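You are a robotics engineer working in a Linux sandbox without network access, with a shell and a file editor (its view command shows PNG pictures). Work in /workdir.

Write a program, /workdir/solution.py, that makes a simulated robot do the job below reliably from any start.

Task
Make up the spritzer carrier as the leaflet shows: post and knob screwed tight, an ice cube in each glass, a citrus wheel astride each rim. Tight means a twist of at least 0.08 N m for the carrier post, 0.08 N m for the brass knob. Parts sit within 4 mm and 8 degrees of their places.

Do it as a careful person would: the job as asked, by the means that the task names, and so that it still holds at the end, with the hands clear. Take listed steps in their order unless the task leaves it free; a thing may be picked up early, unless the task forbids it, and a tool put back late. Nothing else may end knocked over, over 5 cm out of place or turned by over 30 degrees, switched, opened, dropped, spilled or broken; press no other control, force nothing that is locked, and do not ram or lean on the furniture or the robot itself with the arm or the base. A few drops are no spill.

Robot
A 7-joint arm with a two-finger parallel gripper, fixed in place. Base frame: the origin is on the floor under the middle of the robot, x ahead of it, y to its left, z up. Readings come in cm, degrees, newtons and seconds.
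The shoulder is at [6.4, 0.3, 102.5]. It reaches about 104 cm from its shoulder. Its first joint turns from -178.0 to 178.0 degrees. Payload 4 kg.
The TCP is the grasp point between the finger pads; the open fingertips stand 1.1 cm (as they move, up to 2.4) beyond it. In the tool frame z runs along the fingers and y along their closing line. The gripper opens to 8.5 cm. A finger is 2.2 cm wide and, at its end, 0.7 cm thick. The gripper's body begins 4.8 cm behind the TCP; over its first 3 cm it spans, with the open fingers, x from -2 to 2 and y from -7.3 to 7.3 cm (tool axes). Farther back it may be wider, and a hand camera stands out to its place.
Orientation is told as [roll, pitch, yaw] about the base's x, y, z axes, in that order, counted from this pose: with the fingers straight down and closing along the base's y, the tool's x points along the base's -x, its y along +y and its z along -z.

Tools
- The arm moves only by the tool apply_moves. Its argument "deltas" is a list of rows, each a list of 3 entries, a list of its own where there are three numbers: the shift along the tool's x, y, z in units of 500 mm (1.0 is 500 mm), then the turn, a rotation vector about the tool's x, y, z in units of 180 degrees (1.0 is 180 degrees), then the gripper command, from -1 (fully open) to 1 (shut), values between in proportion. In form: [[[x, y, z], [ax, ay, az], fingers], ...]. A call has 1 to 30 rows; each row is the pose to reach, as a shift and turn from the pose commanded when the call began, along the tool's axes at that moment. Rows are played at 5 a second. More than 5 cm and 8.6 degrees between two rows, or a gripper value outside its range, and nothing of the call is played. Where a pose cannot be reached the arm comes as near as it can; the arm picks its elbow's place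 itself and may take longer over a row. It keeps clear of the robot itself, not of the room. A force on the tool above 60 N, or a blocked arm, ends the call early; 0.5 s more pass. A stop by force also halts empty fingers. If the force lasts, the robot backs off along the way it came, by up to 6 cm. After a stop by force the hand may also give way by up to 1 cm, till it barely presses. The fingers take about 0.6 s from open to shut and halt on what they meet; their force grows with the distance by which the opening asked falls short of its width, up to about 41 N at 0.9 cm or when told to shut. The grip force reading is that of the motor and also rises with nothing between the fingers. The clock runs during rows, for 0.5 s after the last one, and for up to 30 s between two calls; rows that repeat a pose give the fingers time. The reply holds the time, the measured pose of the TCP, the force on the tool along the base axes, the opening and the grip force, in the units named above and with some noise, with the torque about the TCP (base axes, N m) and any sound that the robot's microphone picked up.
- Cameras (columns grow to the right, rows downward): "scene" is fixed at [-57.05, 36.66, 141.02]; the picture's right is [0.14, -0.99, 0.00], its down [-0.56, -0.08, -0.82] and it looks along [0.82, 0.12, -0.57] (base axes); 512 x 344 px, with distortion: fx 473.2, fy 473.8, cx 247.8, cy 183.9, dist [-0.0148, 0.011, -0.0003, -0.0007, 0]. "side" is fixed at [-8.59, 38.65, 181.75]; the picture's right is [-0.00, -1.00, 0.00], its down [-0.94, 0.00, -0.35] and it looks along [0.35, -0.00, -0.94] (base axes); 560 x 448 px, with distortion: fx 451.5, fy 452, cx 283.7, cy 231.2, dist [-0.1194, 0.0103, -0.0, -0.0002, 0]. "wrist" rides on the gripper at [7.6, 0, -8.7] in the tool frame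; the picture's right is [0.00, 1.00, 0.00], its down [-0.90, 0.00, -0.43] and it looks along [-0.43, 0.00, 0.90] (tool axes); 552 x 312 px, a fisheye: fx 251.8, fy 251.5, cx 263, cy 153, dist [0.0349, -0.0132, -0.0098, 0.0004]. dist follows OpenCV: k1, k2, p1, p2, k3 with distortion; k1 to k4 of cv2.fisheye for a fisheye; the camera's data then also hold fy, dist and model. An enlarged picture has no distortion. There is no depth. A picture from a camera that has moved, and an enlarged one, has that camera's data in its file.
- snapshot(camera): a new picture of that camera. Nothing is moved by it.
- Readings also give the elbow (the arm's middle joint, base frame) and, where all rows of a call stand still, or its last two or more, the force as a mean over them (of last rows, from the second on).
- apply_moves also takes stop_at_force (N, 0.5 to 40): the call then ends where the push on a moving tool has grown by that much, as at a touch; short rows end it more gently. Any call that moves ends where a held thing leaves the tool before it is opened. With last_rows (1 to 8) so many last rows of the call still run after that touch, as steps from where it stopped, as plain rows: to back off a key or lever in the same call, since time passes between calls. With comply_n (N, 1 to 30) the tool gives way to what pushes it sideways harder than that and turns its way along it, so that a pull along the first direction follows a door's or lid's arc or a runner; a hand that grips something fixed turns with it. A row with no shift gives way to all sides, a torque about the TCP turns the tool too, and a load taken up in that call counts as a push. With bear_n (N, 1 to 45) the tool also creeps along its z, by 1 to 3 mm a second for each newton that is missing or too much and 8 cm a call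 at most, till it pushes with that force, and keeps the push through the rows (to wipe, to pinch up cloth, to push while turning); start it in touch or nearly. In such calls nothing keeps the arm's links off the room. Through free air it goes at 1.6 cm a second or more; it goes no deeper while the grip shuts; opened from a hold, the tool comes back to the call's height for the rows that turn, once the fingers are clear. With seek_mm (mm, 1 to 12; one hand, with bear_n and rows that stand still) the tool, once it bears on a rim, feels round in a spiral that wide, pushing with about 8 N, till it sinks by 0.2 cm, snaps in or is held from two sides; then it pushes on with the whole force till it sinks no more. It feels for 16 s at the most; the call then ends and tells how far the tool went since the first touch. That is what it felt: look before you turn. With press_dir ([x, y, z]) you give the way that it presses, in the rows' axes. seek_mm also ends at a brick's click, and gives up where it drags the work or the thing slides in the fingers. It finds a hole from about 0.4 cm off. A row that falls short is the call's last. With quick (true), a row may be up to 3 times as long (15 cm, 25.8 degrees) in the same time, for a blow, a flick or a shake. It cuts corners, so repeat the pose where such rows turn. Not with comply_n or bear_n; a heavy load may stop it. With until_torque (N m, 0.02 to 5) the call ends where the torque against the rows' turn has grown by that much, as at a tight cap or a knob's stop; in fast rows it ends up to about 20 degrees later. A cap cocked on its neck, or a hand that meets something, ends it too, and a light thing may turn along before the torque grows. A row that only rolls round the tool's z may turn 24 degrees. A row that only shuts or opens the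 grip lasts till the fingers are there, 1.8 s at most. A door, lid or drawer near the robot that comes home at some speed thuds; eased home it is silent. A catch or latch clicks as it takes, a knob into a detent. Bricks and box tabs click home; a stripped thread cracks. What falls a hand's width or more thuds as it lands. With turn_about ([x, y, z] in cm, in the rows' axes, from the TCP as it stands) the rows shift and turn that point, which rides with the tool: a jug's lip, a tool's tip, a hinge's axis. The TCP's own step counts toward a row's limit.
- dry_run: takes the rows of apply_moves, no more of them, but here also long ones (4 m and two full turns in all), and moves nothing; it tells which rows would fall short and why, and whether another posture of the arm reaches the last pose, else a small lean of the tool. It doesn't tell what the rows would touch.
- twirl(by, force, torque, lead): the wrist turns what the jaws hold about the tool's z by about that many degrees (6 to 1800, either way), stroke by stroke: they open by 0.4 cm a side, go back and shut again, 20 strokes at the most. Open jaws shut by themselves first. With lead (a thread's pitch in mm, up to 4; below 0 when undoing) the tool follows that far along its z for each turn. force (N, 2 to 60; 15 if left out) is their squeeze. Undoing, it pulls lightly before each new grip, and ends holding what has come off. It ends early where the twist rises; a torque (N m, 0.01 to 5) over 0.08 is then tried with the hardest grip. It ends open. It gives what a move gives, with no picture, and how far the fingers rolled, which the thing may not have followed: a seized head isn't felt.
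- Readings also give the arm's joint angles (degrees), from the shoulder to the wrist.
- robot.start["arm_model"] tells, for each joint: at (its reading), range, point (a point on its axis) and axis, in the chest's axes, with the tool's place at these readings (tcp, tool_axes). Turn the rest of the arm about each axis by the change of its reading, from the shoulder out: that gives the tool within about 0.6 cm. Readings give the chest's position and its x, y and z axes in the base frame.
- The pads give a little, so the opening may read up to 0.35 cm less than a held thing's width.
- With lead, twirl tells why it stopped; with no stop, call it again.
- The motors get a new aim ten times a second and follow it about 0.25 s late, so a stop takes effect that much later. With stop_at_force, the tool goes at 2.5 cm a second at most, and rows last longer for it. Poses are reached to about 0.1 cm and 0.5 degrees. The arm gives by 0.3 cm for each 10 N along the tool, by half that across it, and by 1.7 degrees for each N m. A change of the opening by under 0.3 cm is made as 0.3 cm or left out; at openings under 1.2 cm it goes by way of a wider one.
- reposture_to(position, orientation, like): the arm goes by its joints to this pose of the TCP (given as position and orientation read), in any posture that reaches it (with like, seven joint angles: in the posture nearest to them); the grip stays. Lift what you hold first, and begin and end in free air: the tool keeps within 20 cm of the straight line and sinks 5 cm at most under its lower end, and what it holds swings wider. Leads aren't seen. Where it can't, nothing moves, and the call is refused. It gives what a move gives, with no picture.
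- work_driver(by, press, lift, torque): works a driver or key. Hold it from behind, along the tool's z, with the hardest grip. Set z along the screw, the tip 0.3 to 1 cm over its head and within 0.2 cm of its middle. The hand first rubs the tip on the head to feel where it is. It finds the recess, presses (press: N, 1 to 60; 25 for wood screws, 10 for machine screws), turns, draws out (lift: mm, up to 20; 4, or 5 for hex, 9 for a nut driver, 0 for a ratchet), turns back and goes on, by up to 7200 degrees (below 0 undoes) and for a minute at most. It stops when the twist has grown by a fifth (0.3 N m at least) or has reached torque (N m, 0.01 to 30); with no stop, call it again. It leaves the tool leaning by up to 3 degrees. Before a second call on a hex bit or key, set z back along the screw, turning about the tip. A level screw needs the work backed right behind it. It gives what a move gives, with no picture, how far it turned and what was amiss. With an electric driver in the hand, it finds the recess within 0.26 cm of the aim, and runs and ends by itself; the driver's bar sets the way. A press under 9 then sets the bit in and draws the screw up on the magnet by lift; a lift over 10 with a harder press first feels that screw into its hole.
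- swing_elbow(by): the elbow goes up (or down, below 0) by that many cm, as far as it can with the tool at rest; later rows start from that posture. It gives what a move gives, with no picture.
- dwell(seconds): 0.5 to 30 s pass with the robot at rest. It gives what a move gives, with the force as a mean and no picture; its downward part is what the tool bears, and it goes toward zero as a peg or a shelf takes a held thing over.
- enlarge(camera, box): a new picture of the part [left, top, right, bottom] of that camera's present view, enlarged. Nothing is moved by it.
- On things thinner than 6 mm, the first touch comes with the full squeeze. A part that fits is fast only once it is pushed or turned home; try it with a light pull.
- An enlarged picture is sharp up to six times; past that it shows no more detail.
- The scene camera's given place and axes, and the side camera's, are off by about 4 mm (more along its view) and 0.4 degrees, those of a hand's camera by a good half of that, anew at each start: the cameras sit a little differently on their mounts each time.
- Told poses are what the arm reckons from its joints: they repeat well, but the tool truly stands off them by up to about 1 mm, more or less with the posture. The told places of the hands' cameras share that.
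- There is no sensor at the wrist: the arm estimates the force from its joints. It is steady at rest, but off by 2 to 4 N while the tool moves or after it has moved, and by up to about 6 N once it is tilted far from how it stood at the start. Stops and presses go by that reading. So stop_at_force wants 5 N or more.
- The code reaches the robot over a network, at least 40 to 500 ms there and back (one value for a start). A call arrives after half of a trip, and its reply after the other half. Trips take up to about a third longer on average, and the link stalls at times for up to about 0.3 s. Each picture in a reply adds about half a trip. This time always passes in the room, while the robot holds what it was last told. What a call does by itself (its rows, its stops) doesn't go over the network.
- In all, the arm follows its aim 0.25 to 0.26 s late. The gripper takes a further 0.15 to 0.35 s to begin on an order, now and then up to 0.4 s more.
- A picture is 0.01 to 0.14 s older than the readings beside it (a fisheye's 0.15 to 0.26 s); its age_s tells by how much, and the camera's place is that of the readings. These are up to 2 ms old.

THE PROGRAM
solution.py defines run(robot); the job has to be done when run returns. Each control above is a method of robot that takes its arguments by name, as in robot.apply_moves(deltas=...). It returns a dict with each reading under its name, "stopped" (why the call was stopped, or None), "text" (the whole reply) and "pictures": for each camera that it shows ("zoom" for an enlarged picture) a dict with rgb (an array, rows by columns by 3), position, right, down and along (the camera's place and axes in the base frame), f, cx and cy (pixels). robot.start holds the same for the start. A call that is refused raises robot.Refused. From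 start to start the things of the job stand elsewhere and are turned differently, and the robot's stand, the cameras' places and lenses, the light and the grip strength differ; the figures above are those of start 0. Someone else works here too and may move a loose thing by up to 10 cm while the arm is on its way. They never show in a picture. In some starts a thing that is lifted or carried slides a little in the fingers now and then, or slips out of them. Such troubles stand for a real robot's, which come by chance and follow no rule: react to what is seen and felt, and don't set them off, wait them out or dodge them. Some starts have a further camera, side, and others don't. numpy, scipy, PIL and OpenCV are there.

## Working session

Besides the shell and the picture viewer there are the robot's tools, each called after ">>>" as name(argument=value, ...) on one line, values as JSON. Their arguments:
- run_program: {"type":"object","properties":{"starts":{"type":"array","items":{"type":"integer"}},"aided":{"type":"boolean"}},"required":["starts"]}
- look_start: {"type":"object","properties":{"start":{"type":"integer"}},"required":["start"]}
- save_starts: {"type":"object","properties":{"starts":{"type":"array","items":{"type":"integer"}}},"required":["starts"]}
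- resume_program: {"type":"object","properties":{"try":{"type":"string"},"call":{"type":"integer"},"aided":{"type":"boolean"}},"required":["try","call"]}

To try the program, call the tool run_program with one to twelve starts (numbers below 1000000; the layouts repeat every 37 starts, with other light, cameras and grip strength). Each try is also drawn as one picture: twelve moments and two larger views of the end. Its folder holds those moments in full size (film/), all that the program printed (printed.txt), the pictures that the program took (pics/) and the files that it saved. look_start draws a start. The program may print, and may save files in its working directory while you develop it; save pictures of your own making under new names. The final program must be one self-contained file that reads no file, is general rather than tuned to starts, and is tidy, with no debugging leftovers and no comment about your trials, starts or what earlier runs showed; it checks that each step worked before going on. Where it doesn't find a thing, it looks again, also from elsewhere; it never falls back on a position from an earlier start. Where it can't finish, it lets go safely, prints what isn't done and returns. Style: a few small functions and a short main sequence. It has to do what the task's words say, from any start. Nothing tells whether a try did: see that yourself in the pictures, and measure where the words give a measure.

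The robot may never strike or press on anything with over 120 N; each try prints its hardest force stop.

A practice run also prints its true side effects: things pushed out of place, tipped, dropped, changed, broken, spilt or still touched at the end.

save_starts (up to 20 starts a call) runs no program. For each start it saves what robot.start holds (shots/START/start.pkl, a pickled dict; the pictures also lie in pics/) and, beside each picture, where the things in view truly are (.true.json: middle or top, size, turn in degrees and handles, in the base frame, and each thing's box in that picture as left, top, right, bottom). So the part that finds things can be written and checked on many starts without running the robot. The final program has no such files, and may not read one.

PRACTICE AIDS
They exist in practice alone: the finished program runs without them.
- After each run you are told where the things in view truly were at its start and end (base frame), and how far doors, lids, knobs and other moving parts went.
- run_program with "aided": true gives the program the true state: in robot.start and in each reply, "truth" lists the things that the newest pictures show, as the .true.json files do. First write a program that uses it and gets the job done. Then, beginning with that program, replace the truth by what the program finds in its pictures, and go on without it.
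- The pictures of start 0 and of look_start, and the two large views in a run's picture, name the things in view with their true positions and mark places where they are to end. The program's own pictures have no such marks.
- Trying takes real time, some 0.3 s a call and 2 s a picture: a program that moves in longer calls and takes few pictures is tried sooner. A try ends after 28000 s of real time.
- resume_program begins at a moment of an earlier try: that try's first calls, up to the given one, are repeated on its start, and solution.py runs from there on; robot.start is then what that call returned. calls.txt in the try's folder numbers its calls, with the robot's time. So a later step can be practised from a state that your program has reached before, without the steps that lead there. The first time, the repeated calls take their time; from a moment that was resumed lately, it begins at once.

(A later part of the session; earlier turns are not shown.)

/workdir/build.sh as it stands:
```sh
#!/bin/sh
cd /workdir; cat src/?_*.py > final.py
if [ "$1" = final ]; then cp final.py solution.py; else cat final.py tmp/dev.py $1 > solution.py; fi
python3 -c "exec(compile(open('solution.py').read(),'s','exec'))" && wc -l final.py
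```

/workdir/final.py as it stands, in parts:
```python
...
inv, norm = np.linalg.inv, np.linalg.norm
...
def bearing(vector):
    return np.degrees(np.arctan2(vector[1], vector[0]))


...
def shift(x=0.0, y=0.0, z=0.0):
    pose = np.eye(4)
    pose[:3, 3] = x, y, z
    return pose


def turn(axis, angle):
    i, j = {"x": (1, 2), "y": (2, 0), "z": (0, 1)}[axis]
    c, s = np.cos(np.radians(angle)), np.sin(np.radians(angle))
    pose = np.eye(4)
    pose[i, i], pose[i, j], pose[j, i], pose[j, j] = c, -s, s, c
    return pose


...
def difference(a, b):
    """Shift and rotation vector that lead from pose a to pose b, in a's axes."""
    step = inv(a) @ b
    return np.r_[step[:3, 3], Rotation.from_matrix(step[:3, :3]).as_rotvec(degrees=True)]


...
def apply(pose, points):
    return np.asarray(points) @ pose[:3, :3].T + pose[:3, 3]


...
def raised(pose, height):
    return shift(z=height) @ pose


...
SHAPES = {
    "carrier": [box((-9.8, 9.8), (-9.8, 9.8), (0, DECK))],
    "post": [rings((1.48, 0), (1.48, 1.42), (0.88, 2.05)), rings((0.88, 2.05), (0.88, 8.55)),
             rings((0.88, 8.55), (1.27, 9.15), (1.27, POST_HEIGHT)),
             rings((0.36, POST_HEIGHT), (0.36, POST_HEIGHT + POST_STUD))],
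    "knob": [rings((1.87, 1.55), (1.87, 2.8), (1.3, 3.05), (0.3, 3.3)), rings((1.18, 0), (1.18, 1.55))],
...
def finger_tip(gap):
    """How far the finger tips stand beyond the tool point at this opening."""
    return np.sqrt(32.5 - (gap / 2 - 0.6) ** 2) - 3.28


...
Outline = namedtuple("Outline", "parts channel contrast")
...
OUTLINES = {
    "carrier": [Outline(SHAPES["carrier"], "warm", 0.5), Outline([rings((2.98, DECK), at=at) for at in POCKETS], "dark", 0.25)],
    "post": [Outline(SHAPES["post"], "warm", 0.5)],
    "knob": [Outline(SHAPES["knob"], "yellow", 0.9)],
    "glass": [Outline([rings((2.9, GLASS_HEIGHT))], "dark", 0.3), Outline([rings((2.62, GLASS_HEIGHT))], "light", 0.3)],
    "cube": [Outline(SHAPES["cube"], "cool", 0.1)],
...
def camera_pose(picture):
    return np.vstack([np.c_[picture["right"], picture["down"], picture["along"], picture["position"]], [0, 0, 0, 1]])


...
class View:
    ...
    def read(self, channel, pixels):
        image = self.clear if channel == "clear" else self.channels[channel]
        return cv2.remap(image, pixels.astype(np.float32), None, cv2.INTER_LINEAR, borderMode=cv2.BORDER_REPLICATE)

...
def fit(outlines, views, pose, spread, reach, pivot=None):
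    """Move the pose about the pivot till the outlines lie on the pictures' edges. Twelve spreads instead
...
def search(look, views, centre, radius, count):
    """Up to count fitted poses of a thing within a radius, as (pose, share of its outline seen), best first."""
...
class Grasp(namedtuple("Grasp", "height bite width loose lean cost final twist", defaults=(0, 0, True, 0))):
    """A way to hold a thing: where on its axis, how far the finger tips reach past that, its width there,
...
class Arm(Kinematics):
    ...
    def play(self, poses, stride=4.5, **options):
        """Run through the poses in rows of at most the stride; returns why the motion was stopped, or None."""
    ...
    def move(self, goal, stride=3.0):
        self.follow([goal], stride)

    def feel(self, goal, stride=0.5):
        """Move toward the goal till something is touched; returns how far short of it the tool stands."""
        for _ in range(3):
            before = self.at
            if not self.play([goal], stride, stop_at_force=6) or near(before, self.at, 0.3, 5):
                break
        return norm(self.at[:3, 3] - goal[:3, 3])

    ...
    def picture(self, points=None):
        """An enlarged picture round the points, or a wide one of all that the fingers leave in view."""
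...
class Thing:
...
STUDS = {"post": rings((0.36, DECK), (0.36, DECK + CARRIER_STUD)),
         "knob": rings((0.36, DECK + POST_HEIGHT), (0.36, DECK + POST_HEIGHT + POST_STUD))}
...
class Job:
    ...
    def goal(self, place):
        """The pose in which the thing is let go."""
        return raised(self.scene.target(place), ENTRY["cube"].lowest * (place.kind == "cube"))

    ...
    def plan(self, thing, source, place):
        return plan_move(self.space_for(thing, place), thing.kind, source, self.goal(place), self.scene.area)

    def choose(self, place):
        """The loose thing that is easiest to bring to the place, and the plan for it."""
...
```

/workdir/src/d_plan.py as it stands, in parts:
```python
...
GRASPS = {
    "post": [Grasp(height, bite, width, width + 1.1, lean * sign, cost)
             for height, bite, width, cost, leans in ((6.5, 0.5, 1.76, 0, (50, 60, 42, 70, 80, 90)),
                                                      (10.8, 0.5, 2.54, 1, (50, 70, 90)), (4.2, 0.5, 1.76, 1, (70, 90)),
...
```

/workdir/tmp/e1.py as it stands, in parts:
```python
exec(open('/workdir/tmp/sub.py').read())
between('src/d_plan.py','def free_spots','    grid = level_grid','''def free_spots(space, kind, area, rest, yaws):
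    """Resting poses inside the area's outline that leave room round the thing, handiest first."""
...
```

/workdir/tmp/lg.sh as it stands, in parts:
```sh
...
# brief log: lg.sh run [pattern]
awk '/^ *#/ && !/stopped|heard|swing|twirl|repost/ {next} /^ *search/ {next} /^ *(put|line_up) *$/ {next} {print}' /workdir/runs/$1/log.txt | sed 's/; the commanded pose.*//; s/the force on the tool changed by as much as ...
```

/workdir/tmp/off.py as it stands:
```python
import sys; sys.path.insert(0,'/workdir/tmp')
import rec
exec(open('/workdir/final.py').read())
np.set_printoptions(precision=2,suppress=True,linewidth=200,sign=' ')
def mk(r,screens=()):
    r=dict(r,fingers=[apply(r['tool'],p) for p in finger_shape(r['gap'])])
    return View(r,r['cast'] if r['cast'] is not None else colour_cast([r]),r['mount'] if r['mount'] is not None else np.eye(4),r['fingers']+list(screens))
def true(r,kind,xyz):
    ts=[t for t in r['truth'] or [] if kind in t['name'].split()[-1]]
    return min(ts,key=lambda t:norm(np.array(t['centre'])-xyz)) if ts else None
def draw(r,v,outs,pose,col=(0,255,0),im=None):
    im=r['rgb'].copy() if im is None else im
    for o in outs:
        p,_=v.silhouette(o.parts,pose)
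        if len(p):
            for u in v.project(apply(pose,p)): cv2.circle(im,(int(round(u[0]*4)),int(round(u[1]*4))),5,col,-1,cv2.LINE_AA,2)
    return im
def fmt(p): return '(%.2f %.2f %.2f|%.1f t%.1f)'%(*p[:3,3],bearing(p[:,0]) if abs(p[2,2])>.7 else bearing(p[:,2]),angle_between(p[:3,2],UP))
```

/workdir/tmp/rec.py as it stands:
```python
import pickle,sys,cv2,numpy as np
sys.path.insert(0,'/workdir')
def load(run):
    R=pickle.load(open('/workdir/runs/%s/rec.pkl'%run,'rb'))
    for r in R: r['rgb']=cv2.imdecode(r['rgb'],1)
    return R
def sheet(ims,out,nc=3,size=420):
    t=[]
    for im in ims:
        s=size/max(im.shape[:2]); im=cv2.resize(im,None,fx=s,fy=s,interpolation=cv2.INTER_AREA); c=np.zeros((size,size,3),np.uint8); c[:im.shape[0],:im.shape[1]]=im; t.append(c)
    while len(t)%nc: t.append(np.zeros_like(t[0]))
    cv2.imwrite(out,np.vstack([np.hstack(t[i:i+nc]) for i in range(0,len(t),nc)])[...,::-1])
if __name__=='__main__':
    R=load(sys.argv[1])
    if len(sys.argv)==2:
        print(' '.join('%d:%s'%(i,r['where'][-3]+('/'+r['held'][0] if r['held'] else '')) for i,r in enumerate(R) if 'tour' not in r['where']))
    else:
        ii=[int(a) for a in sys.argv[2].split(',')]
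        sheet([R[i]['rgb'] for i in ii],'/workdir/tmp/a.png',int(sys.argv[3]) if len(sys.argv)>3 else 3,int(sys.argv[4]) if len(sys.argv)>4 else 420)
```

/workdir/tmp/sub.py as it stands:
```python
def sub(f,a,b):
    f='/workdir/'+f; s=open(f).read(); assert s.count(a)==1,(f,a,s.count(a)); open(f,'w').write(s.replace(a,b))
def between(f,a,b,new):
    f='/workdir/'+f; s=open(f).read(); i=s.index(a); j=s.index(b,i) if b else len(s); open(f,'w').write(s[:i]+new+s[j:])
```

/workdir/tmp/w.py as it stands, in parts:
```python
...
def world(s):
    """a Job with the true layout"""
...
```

```bash
cd /workdir && python3 tmp/rec.py 034_start45 | cut -c1-400; f(){ sed 's/; the commanded pose.*//; s/the force on the tool changed by as much as was asked/touch/; s/{[^}]*}//; s/  */ /g; s/ t [0-9.]* r[0-9]*//; s/ q[-0-9,]* / /' | cut -c1-170; }; awk '/==== post/{p++} /==== knob/{p=0} p==2' runs/034_start45/log.txt | awk '/line_up/{q=1} q' | grep -v 'search' | f | head -24;  awk '/==== post/{p++} /==== knob/{p=0} p==1' runs/034_start38/log.txt | awk '/take/{print} /line_up/{q=1} q' | grep -v 'search' | f | head -36
```

```text
7:pictures_over 8:pictures_over 9:pictures_over 10:pictures_over 11:sight 12:look_at_held/post 13:sight 14:put/post 15:line_up/post 16:put/post 17:line_up/post 18:put/post 19:line_up/post 20:look_at_held/post 28:pictures_over 29:sight 30:put/post 31:line_up/post 32:pictures_over 33:sight 34:put/knob 35:line_up/knob 36:pictures_over 37:sight 38:put/glass 39:look_at_held/glass 40:pictures_over 41:si
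 line_up 
 #103 apply_m 25 [42.18, 35.21, 103.28] F [-2.0, -1.0, -1.7] gap 1.76 25.5 
 #104 apply_m 7 [42.09, 35.2, 88.19] F [-0.7, -1.1, -1.2] gap 1.76 24.8 
 #105 pic30 [104, 0, 404, 300]
 -> track_carrier q0.97 (42.29 36.74 74.00|123.3 t0.0)
 #106 pic31 [113, 12, 413, 312]
 -> measure_held q0.69,0.69,0.43,0.38 [ 42.26 36.69 87.49] vs plan [-0.02 0.01 0.02 0.2 0.18 -0.02] 
 #107 apply_m 3 [42.1, 35.22, 86.34] F [-1.2, -0.7, -1.0] gap 1.76 25.0 
 #108 apply_m 9 [42.11, 35.31, 84.87] F [-2.2, -1.3, 3.5] gap 1.76 24.3 
 -> lower 0.35
 #109 apply_m 5 [42.11, 35.31, 84.87] F [-0.4, -1.7, -0.9] gap 4.6 0.1 
 #110 apply_m 7 [42.17, 35.21, 93.69] F [-1.0, -1.5, -1.7] gap 4.6 0.1 
 screw 
 #111 apply_m 30 [39.02, 37.29, 96.02] F [-0.5, -0.5, -1.5] gap 4.6 0.0 
 #112 apply_m 7 [42.36, 36.74, 97.66] F [0.7, 0.1, 0.2] gap 4.6 0.0 
 #113 swing_e [42.31, 36.74, 97.63] F [1.1, -0.5, -0.2] gap 4.6 0.0 ['out of reach, approached as far as the arm can: row 1']
 #114 apply_m 3 [42.34, 36.74, 94.81] F [0.9, -0.4, 1.8] gap 4.6 0.2 
 #115 apply_m 12 [42.34, 36.72, 88.81] F [0.4, -0.3, -0.6] gap 4.6 0.1 
 #116 twirl [42.22, 36.78, 88.67] F [1.1, -0.2, -1.1] gap 3.88 0.1 ['fingers rolled: 720.0', 'strokes: 5']
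 #117 apply_m 27 [42.18, 36.75, 88.68] F [0.2, -0.3, 0.8] gap 3.88 0.0 
 #118 twirl [42.26, 36.75, 88.58] F [0.3, -0.2, 0.5] gap 3.88 0.0 ['fingers rolled: 345.0', 'strokes: 4', 'stopped: the twist at the wrist rose to the torque asked for']
 #119 apply_m 7 [42.26, 36.72, 97.66] F [1.0, -0.5, -1.5] gap 3.88 0.0 
 #120 apply_m 27 [40.31, 37.12, 96.88] F [1.6, -1.0, 0.0] gap 8.52 0.1 
 #121 swing_e [40.32, 37.13, 96.87] F [0.7, -0.3, -0.4] gap 8.52 0.1 ['out of reach, approached as far as the arm can: row 1']
 take post (19.45 63.72 75.55|121.0 t91.5) cost 3.9 (6.5, 0.5, 1.76, 2.8600000000000003, -90, 0, True, 0)
 take post (45.55 35.87 75.50|-168.6 t91.0) cost 2.2 (6.5, 0.5, 1.76, 2.8600000000000003, 50, 0, True, 0)
 line_up 
 #46 apply_m 27 [42.98, 53.58, 103.25] F [1.9, 2.2, -0.9] gap 1.77 31.8 
 #47 swing_e [42.98, 53.54, 103.27] F [1.6, 1.8, -1.4] gap 1.77 31.8 ['out of reach, approached as far as the arm can: row 1']
 #48 apply_m 7 [42.99, 53.56, 88.15] F [1.2, 2.4, -1.7] gap 1.77 31.9 
 #49 pic14 [124, 24, 411, 312]
 -> track_carrier q0.95 (42.82 54.97 74.00|38.5 t0.0)
 #50 pic15 [188, 98, 337, 247]
 -> measure_held q0.43,0.37,0.18,0.10 [ 42.82 54.86 88.06] vs plan [ 0.34 0.03 -0.51 0.05 1.36 0.05] 
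 #51 apply_m 4 [42.99, 53.7, 85.65] F [2.9, 1.8, -1.2] gap 1.77 32.2 
 #52 apply_m 9 [43.02, 53.64, 84.8] F [2.8, 2.3, 1.9] gap 1.77 31.8 ['stopped in row 8: touch
 #53 apply_m 4 [43.02, 53.64, 84.8] F [2.6, 2.4, 1.9] gap 1.77 31.8 ['stopped in row 4: touch
 -> lower 0.87
 line_up 
 #54 apply_m 5 [42.91, 53.74, 91.64] F [2.6, 0.5, -0.7] gap 1.77 31.8 
 #55 apply_m 3 [42.94, 53.72, 87.66] F [2.6, 1.9, -0.2] gap 1.77 32.1 
 #56 pic16 [121, 19, 413, 312]
 -> track_carrier q0.00,0.95 (42.82 54.97 74.00|38.5 t0.0)
 #57 pic17 [189, 94, 340, 245]
 -> measure_held q0.39,0.39,0.21,0.19 [ 42.78 55.02 87.36] vs plan [ 0.19 0.04 -0.38 0.08 1.91 0.09] 
 #58 apply_m 3 [42.93, 53.71, 85.92] F [1.2, 2.2, -0.2] gap 1.77 31.4 
 #59 apply_m 9 [42.91, 53.72, 84.84] F [3.3, 2.3, 2.3] gap 1.77 31.6 ['stopped in row 9: touch
 #60 apply_m 4 [42.89, 53.71, 84.84] F [3.2, 2.0, 1.7] gap 1.77 31.8 ['stopped in row 4: touch
 -> lower 0.71
 #61 apply_m 5 [42.98, 53.66, 84.83] F [3.9, 2.0, 1.8] gap 4.6 0.0 
 #62 apply_m 7 [42.96, 53.72, 93.87] F [1.9, 2.7, 0.9] gap 4.6 0.1 
 screw 
 #63 apply_m 14 [42.82, 55.01, 97.66] F [-1.3, 1.1, 1.2] gap 4.6 0.0 
 #64 apply_m 3 [42.81, 54.92, 94.88] F [0.7, 1.0, -2.6] gap 4.6 0.0 
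 #65 apply_m 12 [42.87, 55.0, 88.81] F [-0.2, 0.7, 1.4] gap 4.6 0.2 
 #66 twirl [42.61, 55.05, 88.72] F [-0.1, -0.7, 0.0] gap 3.88 0.1 ['fingers rolled: 720.0', 'strokes: 5']
 #67 apply_m 27 [42.6, 55.07, 88.71] F [0.6, -0.7, -0.9] gap 3.88 0.0 
 #68 twirl [42.59, 55.08, 88.65] F [0.3, 1.5, 0.3] gap 3.88 0.0 ['fingers rolled: 341.0', 'strokes: 4', 'stopped: the twist at the wrist rose to the torque asked for']
 #69 apply_m 7 [42.56, 55.08, 97.68] F [0.6, -0.5, -0.2] gap 3.88 0.0 
 #70 apply_m 13 [43.09, 57.01, 96.94] F [0.3, 0.1, 0.9] gap 8.51 0.1 
```

```bash
cd /workdir && cat > tmp/o3.py <<'EOF'
exec(open('/workdir/tmp/off.py').read())
ims=[]
for run,i in eval(sys.argv[1]):
    r=rec.load(run)[i]; v=mk(r); kind,ih,g=r['held']; g=Grasp(*g); at=r['tool']
    pinch=apply(at,[0,0,finger_tip(g.width)-g.bite]); pivot=shift(*pinch)@turn('z',bearing(at[:,1])-90)
    pose,q=fit(OUTLINES[kind],[v],at@ih,(0.2,0.03,0.3,0.2,2,0.2),0.6,pivot)
    im=draw(r,v,OUTLINES[kind],pose); im=draw(r,v,[Outline([STUDS['post']],'',0)],r['carrier'],(255,0,0),im); ims.append(im); print(q,r['rgb'].shape)
rec.sheet(ims,'/workdir/tmp/a.png',2,640)
EOF
python3 tmp/o3.py "[('034_start38',15),('034_start38',17),('034_start45',15),('034_start45',31)]"
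```

```text
0.42727272727272725 (552, 552, 3)
0.3944954128440367 (552, 552, 3)
0.7 (552, 552, 3)
0.6933333333333334 (552, 552, 3)
```

View /workdir/tmp/a.png

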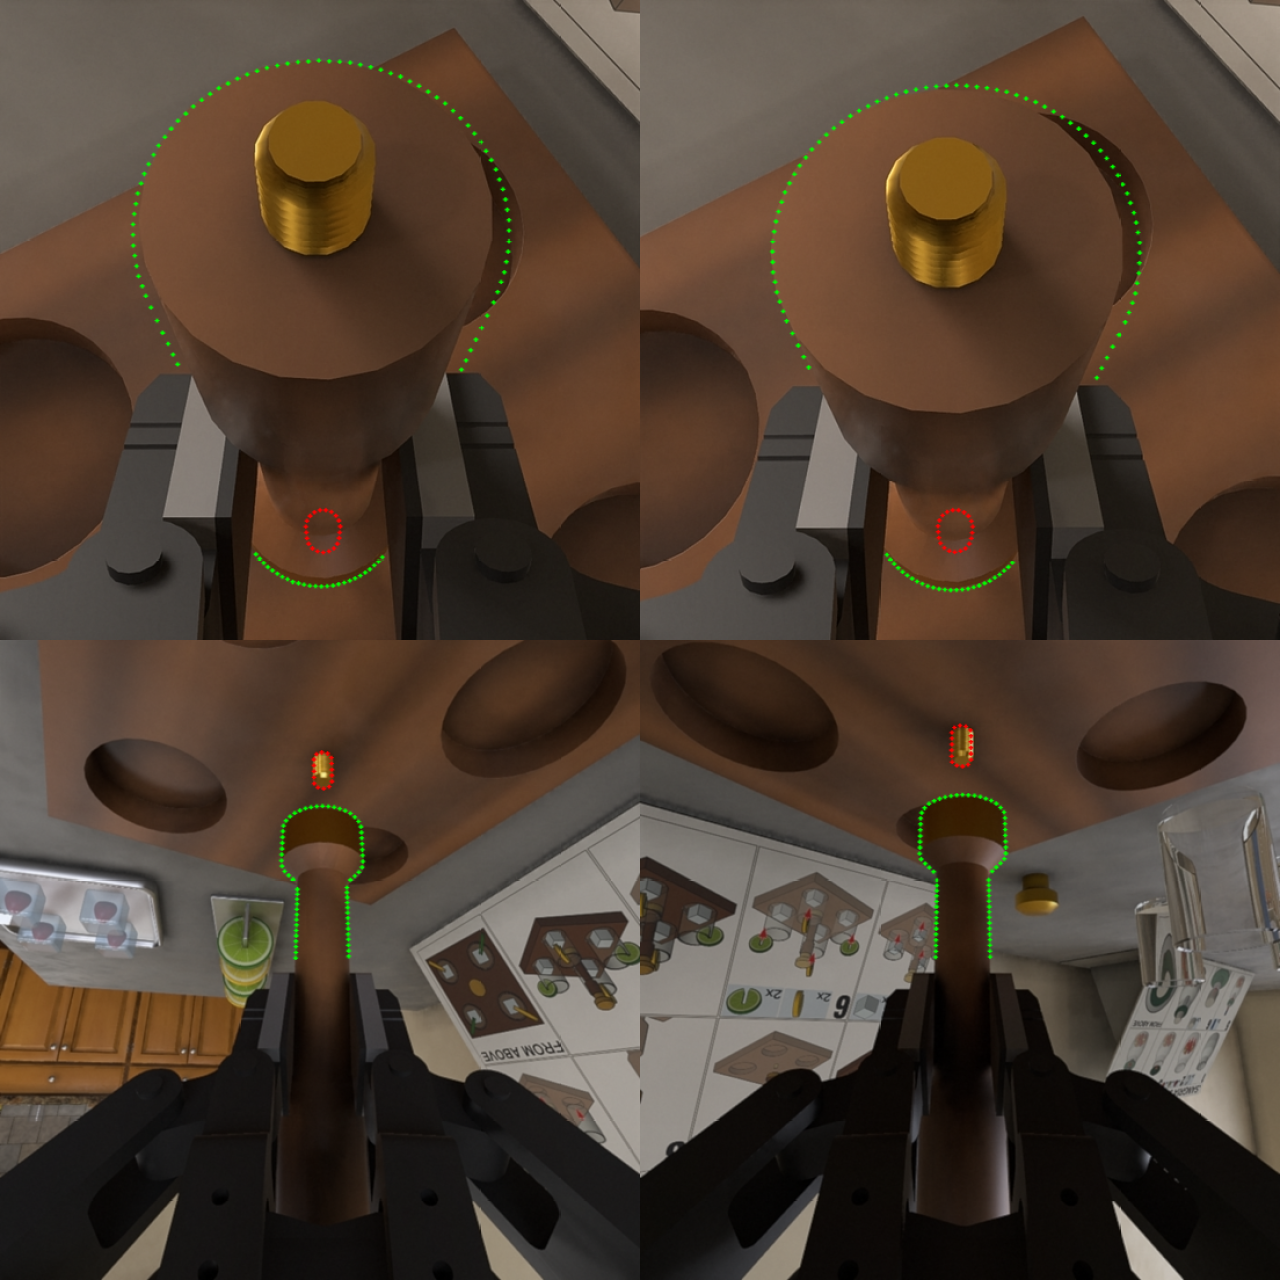

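```bash
cd /workdir && cat > tmp/mks.py <<'EOF'
# mks.py run picture-index: writes tmp/s.py with the state needed after a resume
exec(open('/workdir/tmp/off.py').read())
import pickle,json,re
run,i=sys.argv[1],int(sys.argv[2])
st=pickle.load(open('/workdir/shots/%d/start.pkl'%(int(run.split('start')[1])%37),'rb'))
r=pickle.load(open('/workdir/runs/%s/rec.pkl'%run,'rb'))[i]
cam=inv(r['tool'])@camera_pose(r)
w=json.load(open('/workdir/runs/%s/pics/000_wrist.json'%run)); s=json.load(open('/workdir/runs/%s/pics/000_scene.json'%run))
lf=[float(x) for x in re.search(r'leaflet\((\S+) (\S+) \S+\|(\S+)',open('/workdir/runs/%s/log.txt'%run).read()).groups()]
open('/workdir/tmp/s.py','w').write('''
def resumed(robot):
    S=%r; S["pictures"]["wrist"]["rgb"]=np.zeros((312,552,3))
    robot.start=dict(S,**{k:v for k,v in robot.start.items() if k!='pictures'})
    job=Job(robot); sc=job.scene; job.arm.camera=np.array(%r)
    sc.mount,sc.cast=np.array(%r),np.array(%r); sc.carrier=Thing('carrier',np.array(%r))
    sc.standing=[Thing('leaflet',shift(%f,%f,74)@turn('z',%f))]
    for p,f in zip(sc.places,%r):
        p.filled=f; p.fast=f and p.kind in STUDS
        if f: sc.begun.add(p.kind)
    return job
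'''%({'arm_model':st['arm_model'],'chest position':st['chest position'],'pictures':{'wrist':w,'scene':s}},cam.tolist(),r['mount'].tolist(),r['cast'].tolist(),r['carrier'].tolist(),*lf,r['filled']))
EOF
python3 tmp/mks.py 034_start45 15; cat > tmp/x6.py <<'EOF'
def _run(robot):
    job=resumed(robot); arm=job.arm; arm.gap=0; base=arm.aim
    arm.picture(); print('MAP',[t for t in LAST['truth'] if 'post' in t['name'] or 'carrier' in t['name']],base[:3,3])
    for dy in np.arange(-.4,.41,.1):
        row=[]
        for dx in np.arange(-.4,.41,.1):
            p=shift(dx,dy,0)@base; arm.move(p,1.0); arm.feel(raised(p,-1.75),0.2); row.append('%.2f'%(arm.at[2,3]-base[2,3])); arm.move(raised(arm.aim,base[2,3]-arm.aim[2,3]),1)
        print('MAP %.1f'%dy,' '.join(row))
    arm.picture(); print('MAP',[t for t in LAST['truth'] if 'post' in t['name'] or 'carrier' in t['name']],arm.at[:3,3])
EOF
cat tmp/s.py tmp/x6.py > tmp/x.py; ./build.sh tmp/x.py
```

```text
1345 final.py
```

>>> resume_program(try="034_start45", call=50, aided=true)

```text
start 45: the program ran to its end; ended at 508 s after 270 calls; force stops 0; side effects: sp post is still touched; picture: runs/039_start45/film.png
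truly, at the start (base frame, cm): spritzer carrier middle [42.3, 36.8, 76.0], turned -57.0 degrees; spritzer glass middle [13.2, 43.4, 78.2], turned -23.0 degrees; berry ice cube middle [45.4, 9.8, 75.9], turned -49.0 degrees; lime wheel middle [57.7, 21.8, 76.9], turned 54.0 degrees; spritzer glass middle [27.9, 48.6, 78.2], turned 146.0 degrees; berry ice cube middle [49.7, 5.7, 75.9], turned -45.0 degrees; lemon wheel middle [61.9, 18.8, 76.9], turned 54.0 degrees; spritzer glass middle [23.7, 68.0, 78.2], turned 45.0 degrees; berry ice cube middle [49.5, 14.1, 75.9], turned -41.0 degrees; lime wheel middle [66.1, 15.7, 76.9], turned 54.0 degrees; spritzer glass middle [16.8, 57.7, 78.2], turned 143.0 degrees; berry ice cube middle [53.9, 10.0, 75.9], turned -37.0 degrees; lemon wheel middle [70.2, 12.6, 76.9], turned 54.0 degrees; carrier post middle [20.3, 39.2, 75.4], turned -129.0 degrees; brass knob middle [38.0, 58.6, 75.6], turned -173.0 degrees; ice dish middle [49.6, 9.9, 74.6], turned -43.0 degrees
truly, at the end (base frame, cm): spritzer carrier middle [42.4, 37.3, 77.6], turned -54.0 degrees; spritzer glass middle [13.2, 43.4, 78.2], turned -23.0 degrees; berry ice cube middle [45.4, 9.8, 75.9], turned -49.0 degrees; lime wheel middle [57.7, 21.8, 76.9], turned 54.0 degrees; spritzer glass middle [27.9, 48.6, 78.2], turned 146.0 degrees; berry ice cube middle [49.7, 5.7, 75.9], turned -45.0 degrees; lemon wheel middle [61.9, 18.8, 76.9], turned 54.0 degrees; spritzer glass middle [23.7, 68.0, 78.2], turned 45.0 degrees; berry ice cube middle [49.5, 14.1, 75.9], turned -41.0 degrees; lime wheel middle [66.1, 15.7, 76.9], turned 54.0 degrees; spritzer glass middle [16.8, 57.7, 78.2], turned 143.0 degrees; berry ice cube middle [53.9, 10.0, 75.9], turned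 -37.0 degrees; lemon wheel middle [70.2, 12.6, 76.9], turned 54.0 degrees; carrier post middle [42.5, 37.3, 85.6], turned 142.0 degrees; brass knob middle [38.0, 58.6, 75.6], turned -173.0 degrees; leaflet middle [64.2, 54.4, 87.3], turned -45.0 degrees
0 filled 167 s  []
```

```bash
cd /workdir && grep "MAP\|Error\|TROUBLE" runs/039_start45/log.txt | cut -c1-420
```

```text
MAP [{'name': 'spritzer carrier', 'centre': [42.3, 36.8, 76.0], 'size': [19.6, 19.6, 4.0], 'yaw': -57.0, 'tilt': 0, 'foot_top_z': [74.0, 78.0]}, {'name': 'carrier post', 'centre': [42.1, 36.9, 85.6], 'size': [3.0, 3.0, 13.5], 'yaw': 144.0, 'tilt': 1, 'foot_top_z': [78.8, 92.3]}] [ 40.87  37.4   86.74]
MAP -0.4 -0.82 -0.81 -0.84 -0.82 -0.81 -0.81 -0.82 -0.84 -0.82
MAP -0.3 -0.81 -0.82 -0.83 -0.81 -0.83 -0.82 -0.83 -0.87 -1.66
MAP -0.2 -1.66 -1.66 -1.66 -1.67 -1.67 -1.65 -1.66 -1.65 -1.67
MAP -0.1 -1.65 -1.69 -1.67 -1.67 -1.66 -1.66 -1.65 -1.68 -1.67
MAP -0.0 -1.67 -1.66 -1.68 -1.69 -1.67 -1.68 -1.66 -1.66 -1.69
MAP 0.1 -1.68 -1.68 -1.68 -1.67 -1.69 -1.67 -1.67 -1.69 -1.67
MAP 0.2 -1.67 -1.67 -1.67 -1.68 -1.69 -1.68 -1.68 -1.67 -1.68
MAP 0.3 -1.68 -1.68 -1.66 -1.67 -1.69 -1.67 -1.68 -1.67 -1.68
MAP 0.4 -1.67 -1.68 -1.68 -1.67 -1.66 -1.65 -1.67 -1.66 -1.65
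MAP [{'name': 'spritzer carrier', 'centre': [42.4, 37.3, 77.7], 'size': [19.6, 19.6, 4.0], 'yaw': -54.0, 'tilt': 0, 'foot_top_z': [75.5, 79.8]}, {'name': 'carrier post', 'centre': [42.5, 37.3, 85.6], 'size': [3.0, 3.0, 13.5], 'yaw': 142.0, 'tilt': 0, 'foot_top_z': [78.8, 92.4]}] [ 41.29  37.85  86.74]
```

```bash
cd /workdir && cat > tmp/x6.py <<'EOF'
def _run(robot):
    job=resumed(robot); arm=job.arm; arm.gap=0; base=arm.aim
    def st(): arm.picture(); print('MAP',[(t['centre'],t['tilt'],t['yaw']) for t in LAST['truth'] if 'post' in t['name'] or 'carrier' in t['name']],arm.at[:3,3])
    st(); arm.feel(raised(base,-1.75),0.2); st()
    for _ in range(2):
        arm.play([arm.aim]*3,bear_n=8,seek_mm=6,press_dir=(-arm.aim[2,:3]).tolist()); print('MAP',arm.reply['text'].replace('\n',' | ')); st()
EOF
cat tmp/s.py tmp/x6.py > tmp/x.py; ./build.sh tmp/x.py
```

```text
1345 final.py
```

>>> resume_program(try="034_start45", call=50, aided=true)

```text
start 45: the program ran to its end; ended at 140 s after 8 calls; force stops 0; side effects: sp post is still touched; picture: runs/040_start45/film.png
truly, at the start (base frame, cm): spritzer carrier middle [42.3, 36.8, 76.0], turned -57.0 degrees; spritzer glass middle [13.2, 43.4, 78.2], turned -23.0 degrees; berry ice cube middle [45.4, 9.8, 75.9], turned -49.0 degrees; lime wheel middle [57.7, 21.8, 76.9], turned 54.0 degrees; spritzer glass middle [27.9, 48.6, 78.2], turned 146.0 degrees; berry ice cube middle [49.7, 5.7, 75.9], turned -45.0 degrees; lemon wheel middle [61.9, 18.8, 76.9], turned 54.0 degrees; spritzer glass middle [23.7, 68.0, 78.2], turned 45.0 degrees; berry ice cube middle [49.5, 14.1, 75.9], turned -41.0 degrees; lime wheel middle [66.1, 15.7, 76.9], turned 54.0 degrees; spritzer glass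 middle [16.8, 57.7, 78.2], turned 143.0 degrees; berry ice cube middle [53.9, 10.0, 75.9], turned -37.0 degrees; lemon wheel middle [70.2, 12.6, 76.9], turned 54.0 degrees; carrier post middle [20.3, 39.2, 75.4], turned -129.0 degrees; brass knob middle [38.0, 58.6, 75.6], turned -173.0 degrees; ice dish middle [49.6, 9.9, 74.6], turned -43.0 degrees
truly, at the end (base frame, cm): spritzer carrier middle [41.3, 37.0, 76.0], turned -56.0 degrees; spritzer glass middle [13.2, 43.4, 78.2], turned -23.0 degrees; berry ice cube middle [45.4, 9.8, 75.9], turned -49.0 degrees; lime wheel middle [57.7, 21.8, 76.9], turned 54.0 degrees; spritzer glass middle [27.9, 48.6, 78.2], turned 146.0 degrees; berry ice cube middle [49.7, 5.7, 75.9], turned -45.0 degrees; lemon wheel middle [61.9, 18.8, 76.9], turned 54.0 degrees; spritzer glass middle [23.7, 68.0, 78.2], turned 45.0 degrees; berry ice cube middle [49.5, 14.1, 75.9], turned -41.0 degrees; lime wheel middle [66.1, 15.7, 76.9], turned 54.0 degrees; spritzer glass middle [16.8, 57.7, 78.2], turned 143.0 degrees; berry ice cube middle [53.9, 10.0, 75.9], turned -37.0 degrees; lemon wheel middle [70.2, 12.6, 76.9], turned 54.0 degrees; carrier post middle [41.3, 37.1, 83.9], turned 139.0 degrees; brass knob middle [38.0, 58.6, 75.6], turned -173.0 degrees; leaflet middle [64.2, 54.4, 87.3], turned -45.0 degrees
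0 filled 15 s  []
```

```bash
cd /workdir && grep "MAP\|Error\|TROUBLE" runs/040_start45/log.txt | sed 's/joint angles.*chest axes[^|]*//' | cut -c1-720
```

```text
MAP [([42.3, 36.8, 76.0], 0, -57.0), ([42.1, 36.9, 85.6], 1, 144.0)] [ 40.87  37.4   86.74]
MAP [([42.3, 36.8, 76.0], 0, -57.0), ([42.0, 36.9, 84.8], 1, 144.0)] [ 40.85  37.42  85.94]
MAP time: 124.0 | position: [41.31, 37.17, 84.98] | orientation: [-0.2, -42.0, -26.1] | wrist_force: [0.0, -1.2, 1.8] | mean force: [-0.07, -1.33, 6.69] | torque: [0.37, 0.34, 0.25] | finger_gap: 1.76 | grasp_force: 24.6 | | stopped in row 3: it sank and bears again, or is held from two sides; the commanded pose is now the measured one
MAP [([42.4, 36.7, 76.0], 0, -57.0), ([42.4, 36.7, 83.9], 0, 142.0)] [ 41.31  37.17  84.98]
MAP time: 140.1 | position: [40.11, 37.63, 84.78] | orientation: [-0.2, -42.7, -28.7] | wrist_force: [-0.1, -4.8, 7.9] | mean force: [1.02, -1.43, 7.9] | torque: [0.14, 0.09, 0.08] | finger_gap: 1.76 | grasp_force: 24.4 | 
MAP [([41.3, 37.0, 76.0], 0, -56.0), ([41.3, 37.1, 83.9], 0, 139.0)] [ 40.11  37.63  84.78]
```

```bash
cd /workdir && cat > tmp/o4.py <<'EOF'
exec(open('/workdir/tmp/off.py').read())
import glob,os
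ims=[]
for d in sorted(glob.glob('/workdir/runs/0[12345]*/rec.pkl')):
  run=d.split('/')[-2]
  try: R=rec.load(run)
  except Exception: continue
  for i,r in enumerate(R):
    if not(r.get('held') and r['held'][0]=='post' and 'line_up' in r['where'][-3:] and 'look' in r['where']): continue
    v=mk(r); kind,ih,g=r['held']; g=Grasp(*g); at=r['tool']
    pinch=apply(at,[0,0,finger_tip(g.width)-g.bite]); pivot=shift(*pinch)@turn('z',bearing(at[:,1])-90)
    out='%s %d lean %d h%.1f:'%(run,i,g.lean,g.height)
    for outs in (OUTLINES[kind],OUTLINES[kind]+[Outline(SHAPES['post'][-1:],'yellow',0.6)],[Outline(SHAPES['post'][-1:],'yellow',0.6)]):
        pose,q=fit(outs,[v],at@ih,(0.2,0.03,0.3,0.2,2,0.2),0.6,pivot)
        out+=' | q%.2f %s'%(q,difference(at@inv(g.tool),pose)[[0,2,4]])
    t=true(r,'post',at[:3,3]) if r.get('truth') else None
    if t: out+=' T%s'%(apply(inv(at@inv(g.tool)),t['centre'])-[0,0,6.75])[[0,2]]
    print(out)
EOF
python3 tmp/o4.py
```

```text
012_start0 13 lean -60 h6.5: | q0.61 [-0.21 -0.03  0.64] | q0.61 [-0.21 -0.03  0.64] | q0.00 [-0.01  0.02 -0.07] T[ 0.    0.01]
013_start0 13 lean -60 h6.5: | q0.68 [-0.26  0.03  0.88] | q0.68 [-0.26  0.03  0.88] | q0.00 [-0.    0.05  0.02] T[ 0.02  0.16]
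013_start3 13 lean -70 h6.5: | q0.77 [-0.28 -0.01  0.62] | q0.77 [-0.28 -0.01  0.62] | q0.00 [-0.03  0.03  0.12] T[ 0.02  0.02]
014_start3 13 lean -70 h6.5: | q0.87 [-0.28 -0.09  0.53] | q0.87 [-0.28 -0.09  0.53] | q0.00 [-0.01 -0.04  0.02] T[-0.04 -0.08]
014_start5 13 lean -70 h6.5: | q0.68 [ 0.   -0.02 -0.39] | q0.68 [ 0.   -0.02 -0.39] | q0.00 [ 0.02  0.02 -0.21] T[-0.09  0.06]
024_start5 13 lean -70 h6.5: | q0.73 [-0.02  0.08 -0.31] | q0.73 [-0.02  0.08 -0.31] | q0.00 [ 0.01  0.03 -0.14] T[-0.08  0.05]
025_start2 15 lean -50 h6.5: | q0.88 [-0.08  0.05  0.33] | q0.88 [-0.08  0.05  0.33] | q0.00 [ 0.01 -0.    0.09] T[ 0.02  0.13]
025_start4 15 lean -42 h6.5: | q0.85 [ 0.05  0.16 -0.59] | q0.85 [ 0.05  0.16 -0.59] | q0.00 [ 0.03  0.04 -0.29] T[ 0.01  0.34]
025_start6 22 lean -70 h6.5: | q0.94 [-0.04  0.04  0.38] | q0.94 [-0.04  0.04  0.38] | q0.00 [ 0.03  0.05  0.2 ] T[-0.11  0.13]
034_start38 15 lean 50 h6.5: | q0.43 [ 0.01  0.62 -1.36] | q0.64 [ 0.07  0.34 -0.78] | q0.94 [ 0.09  0.12 -0.46]
034_start38 17 lean 50 h6.5: | q0.39 [ 0.09  0.45 -1.91] | q0.59 [ 0.13  0.37 -2.05] | q0.94 [ 0.22  0.24 -2.26]
034_start45 15 lean -42 h6.5: | q0.70 [-0.07 -0.08  0.01] | q0.70 [-0.07 -0.08  0.01] | q0.00 [-0.01 -0.   -0.05]
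034_start45 17 lean -42 h6.5: | q0.71 [-0.22 -0.23  0.54] | q0.71 [-0.22 -0.23  0.54] | q0.00 [-0.24 -0.22  0.88]
034_start45 19 lean -42 h6.5: | q0.71 [-0.21 -0.2   0.32] | q0.71 [-0.21 -0.2   0.32] | q0.00 [-0.22 -0.23  0.54]
034_start45 31 lean -50 h6.5: | q0.69 [-0.01  0.   -0.18] | q0.69 [-0.01  0.   -0.18] | q0.00 [-0.01 -0.03 -0.03]
```

```bash
cd /workdir && cat > /tmp/ed.py <<'EOF'
exec(open('/workdir/tmp/sub.py').read())
sub('src/d_plan.py','''[Grasp(height, bite, width, width + 1.1, lean * sign, cost)
''','''[Grasp(height, bite, width, width + 1.1, lean * sign, cost, final=sign < 0)
''')
EOF
python3 /tmp/ed.py; ./build.sh; cat > tmp/mc2.py <<'EOF'
exec(open('/workdir/tmp/w.py').read())
for s in range(37):
    job=world(s); sc=job.scene; p=sc.places[0]; th=[t for t in sc.loose if t.kind=='post'][0]; out=''; t=time.time()
    for _ in range(4):
        try: plan,t2=job.choose(p)
        except Trouble: out+='X'; break
        out+=' %s%d/%.0f:%.1f'%(t2.kind[0],plan.grasp.lean,plan.grasp.height,plan.cost)
        if norm((inv(job.goal(p))@plan.target)[:3,3])<0.01: break
        t2.pose=plan.target
    print(s,out,end=' | ',flush=True)
EOF
timeout 550 python3 tmp/mc2.py
```

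```text
1345 final.py
0  p-60/6:2.3 | 1  p90/6:4.1 p-60/6:2.4 | 2  g0/7:0.3 p-70/6:3.5 | 3  p-70/6:3.4 | 4  p-90/6:4.1 p-42/6:2.1 | 5  p-70/6:2.8 | 6  p-60/6:3.3 | 7  p-50/6:2.1 | 8  p-90/6:5.2 p-70/6:2.7 | 9  p90/6:3.2 p-50/6:2.1 | 10  p-50/6:2.1 | 11  p90/6:4.3 p-60/6:2.4 | 12  p-70/6:3.6 | 13  p90/6:3.1 p-42/6:2.1 | 14  p-50/6:2.7 | 15  p90/6:3.3 p-50/6:2.1 | 16  p-70/6:3.6 | 17  p-90/6:4.7 p-50/6:2.1 | 18  p-50/11:3.4 | 19  p-50/6:2.1 | 20  p-70/6:3.3 | 21  p-50/6:2.3 | 22  p90/6:3.6 p-60/6:2.3 | 23  p-60/6:2.3 | 24  p90/6:4.5 p-60/6:2.3 | 25  p-70/6:3.6 | 26  p-70/6:3.7 | 27  p-50/6:2.2 | 28  p90/6:3.9 p-60/6:2.4 | 29  p90/6:4.0 p-42/6:2.1 | 30  g5/7:0.8 p-90/6:5.8 p-60/6:2.3 | 31  p-60/6:2.5 | 32  p-60/6:2.3 | 33  p-80/6:3.8 | 34  p-60/6:2.5 | 35  p-60/6:2.6 | 36  p-70/6:3.5 | 
```

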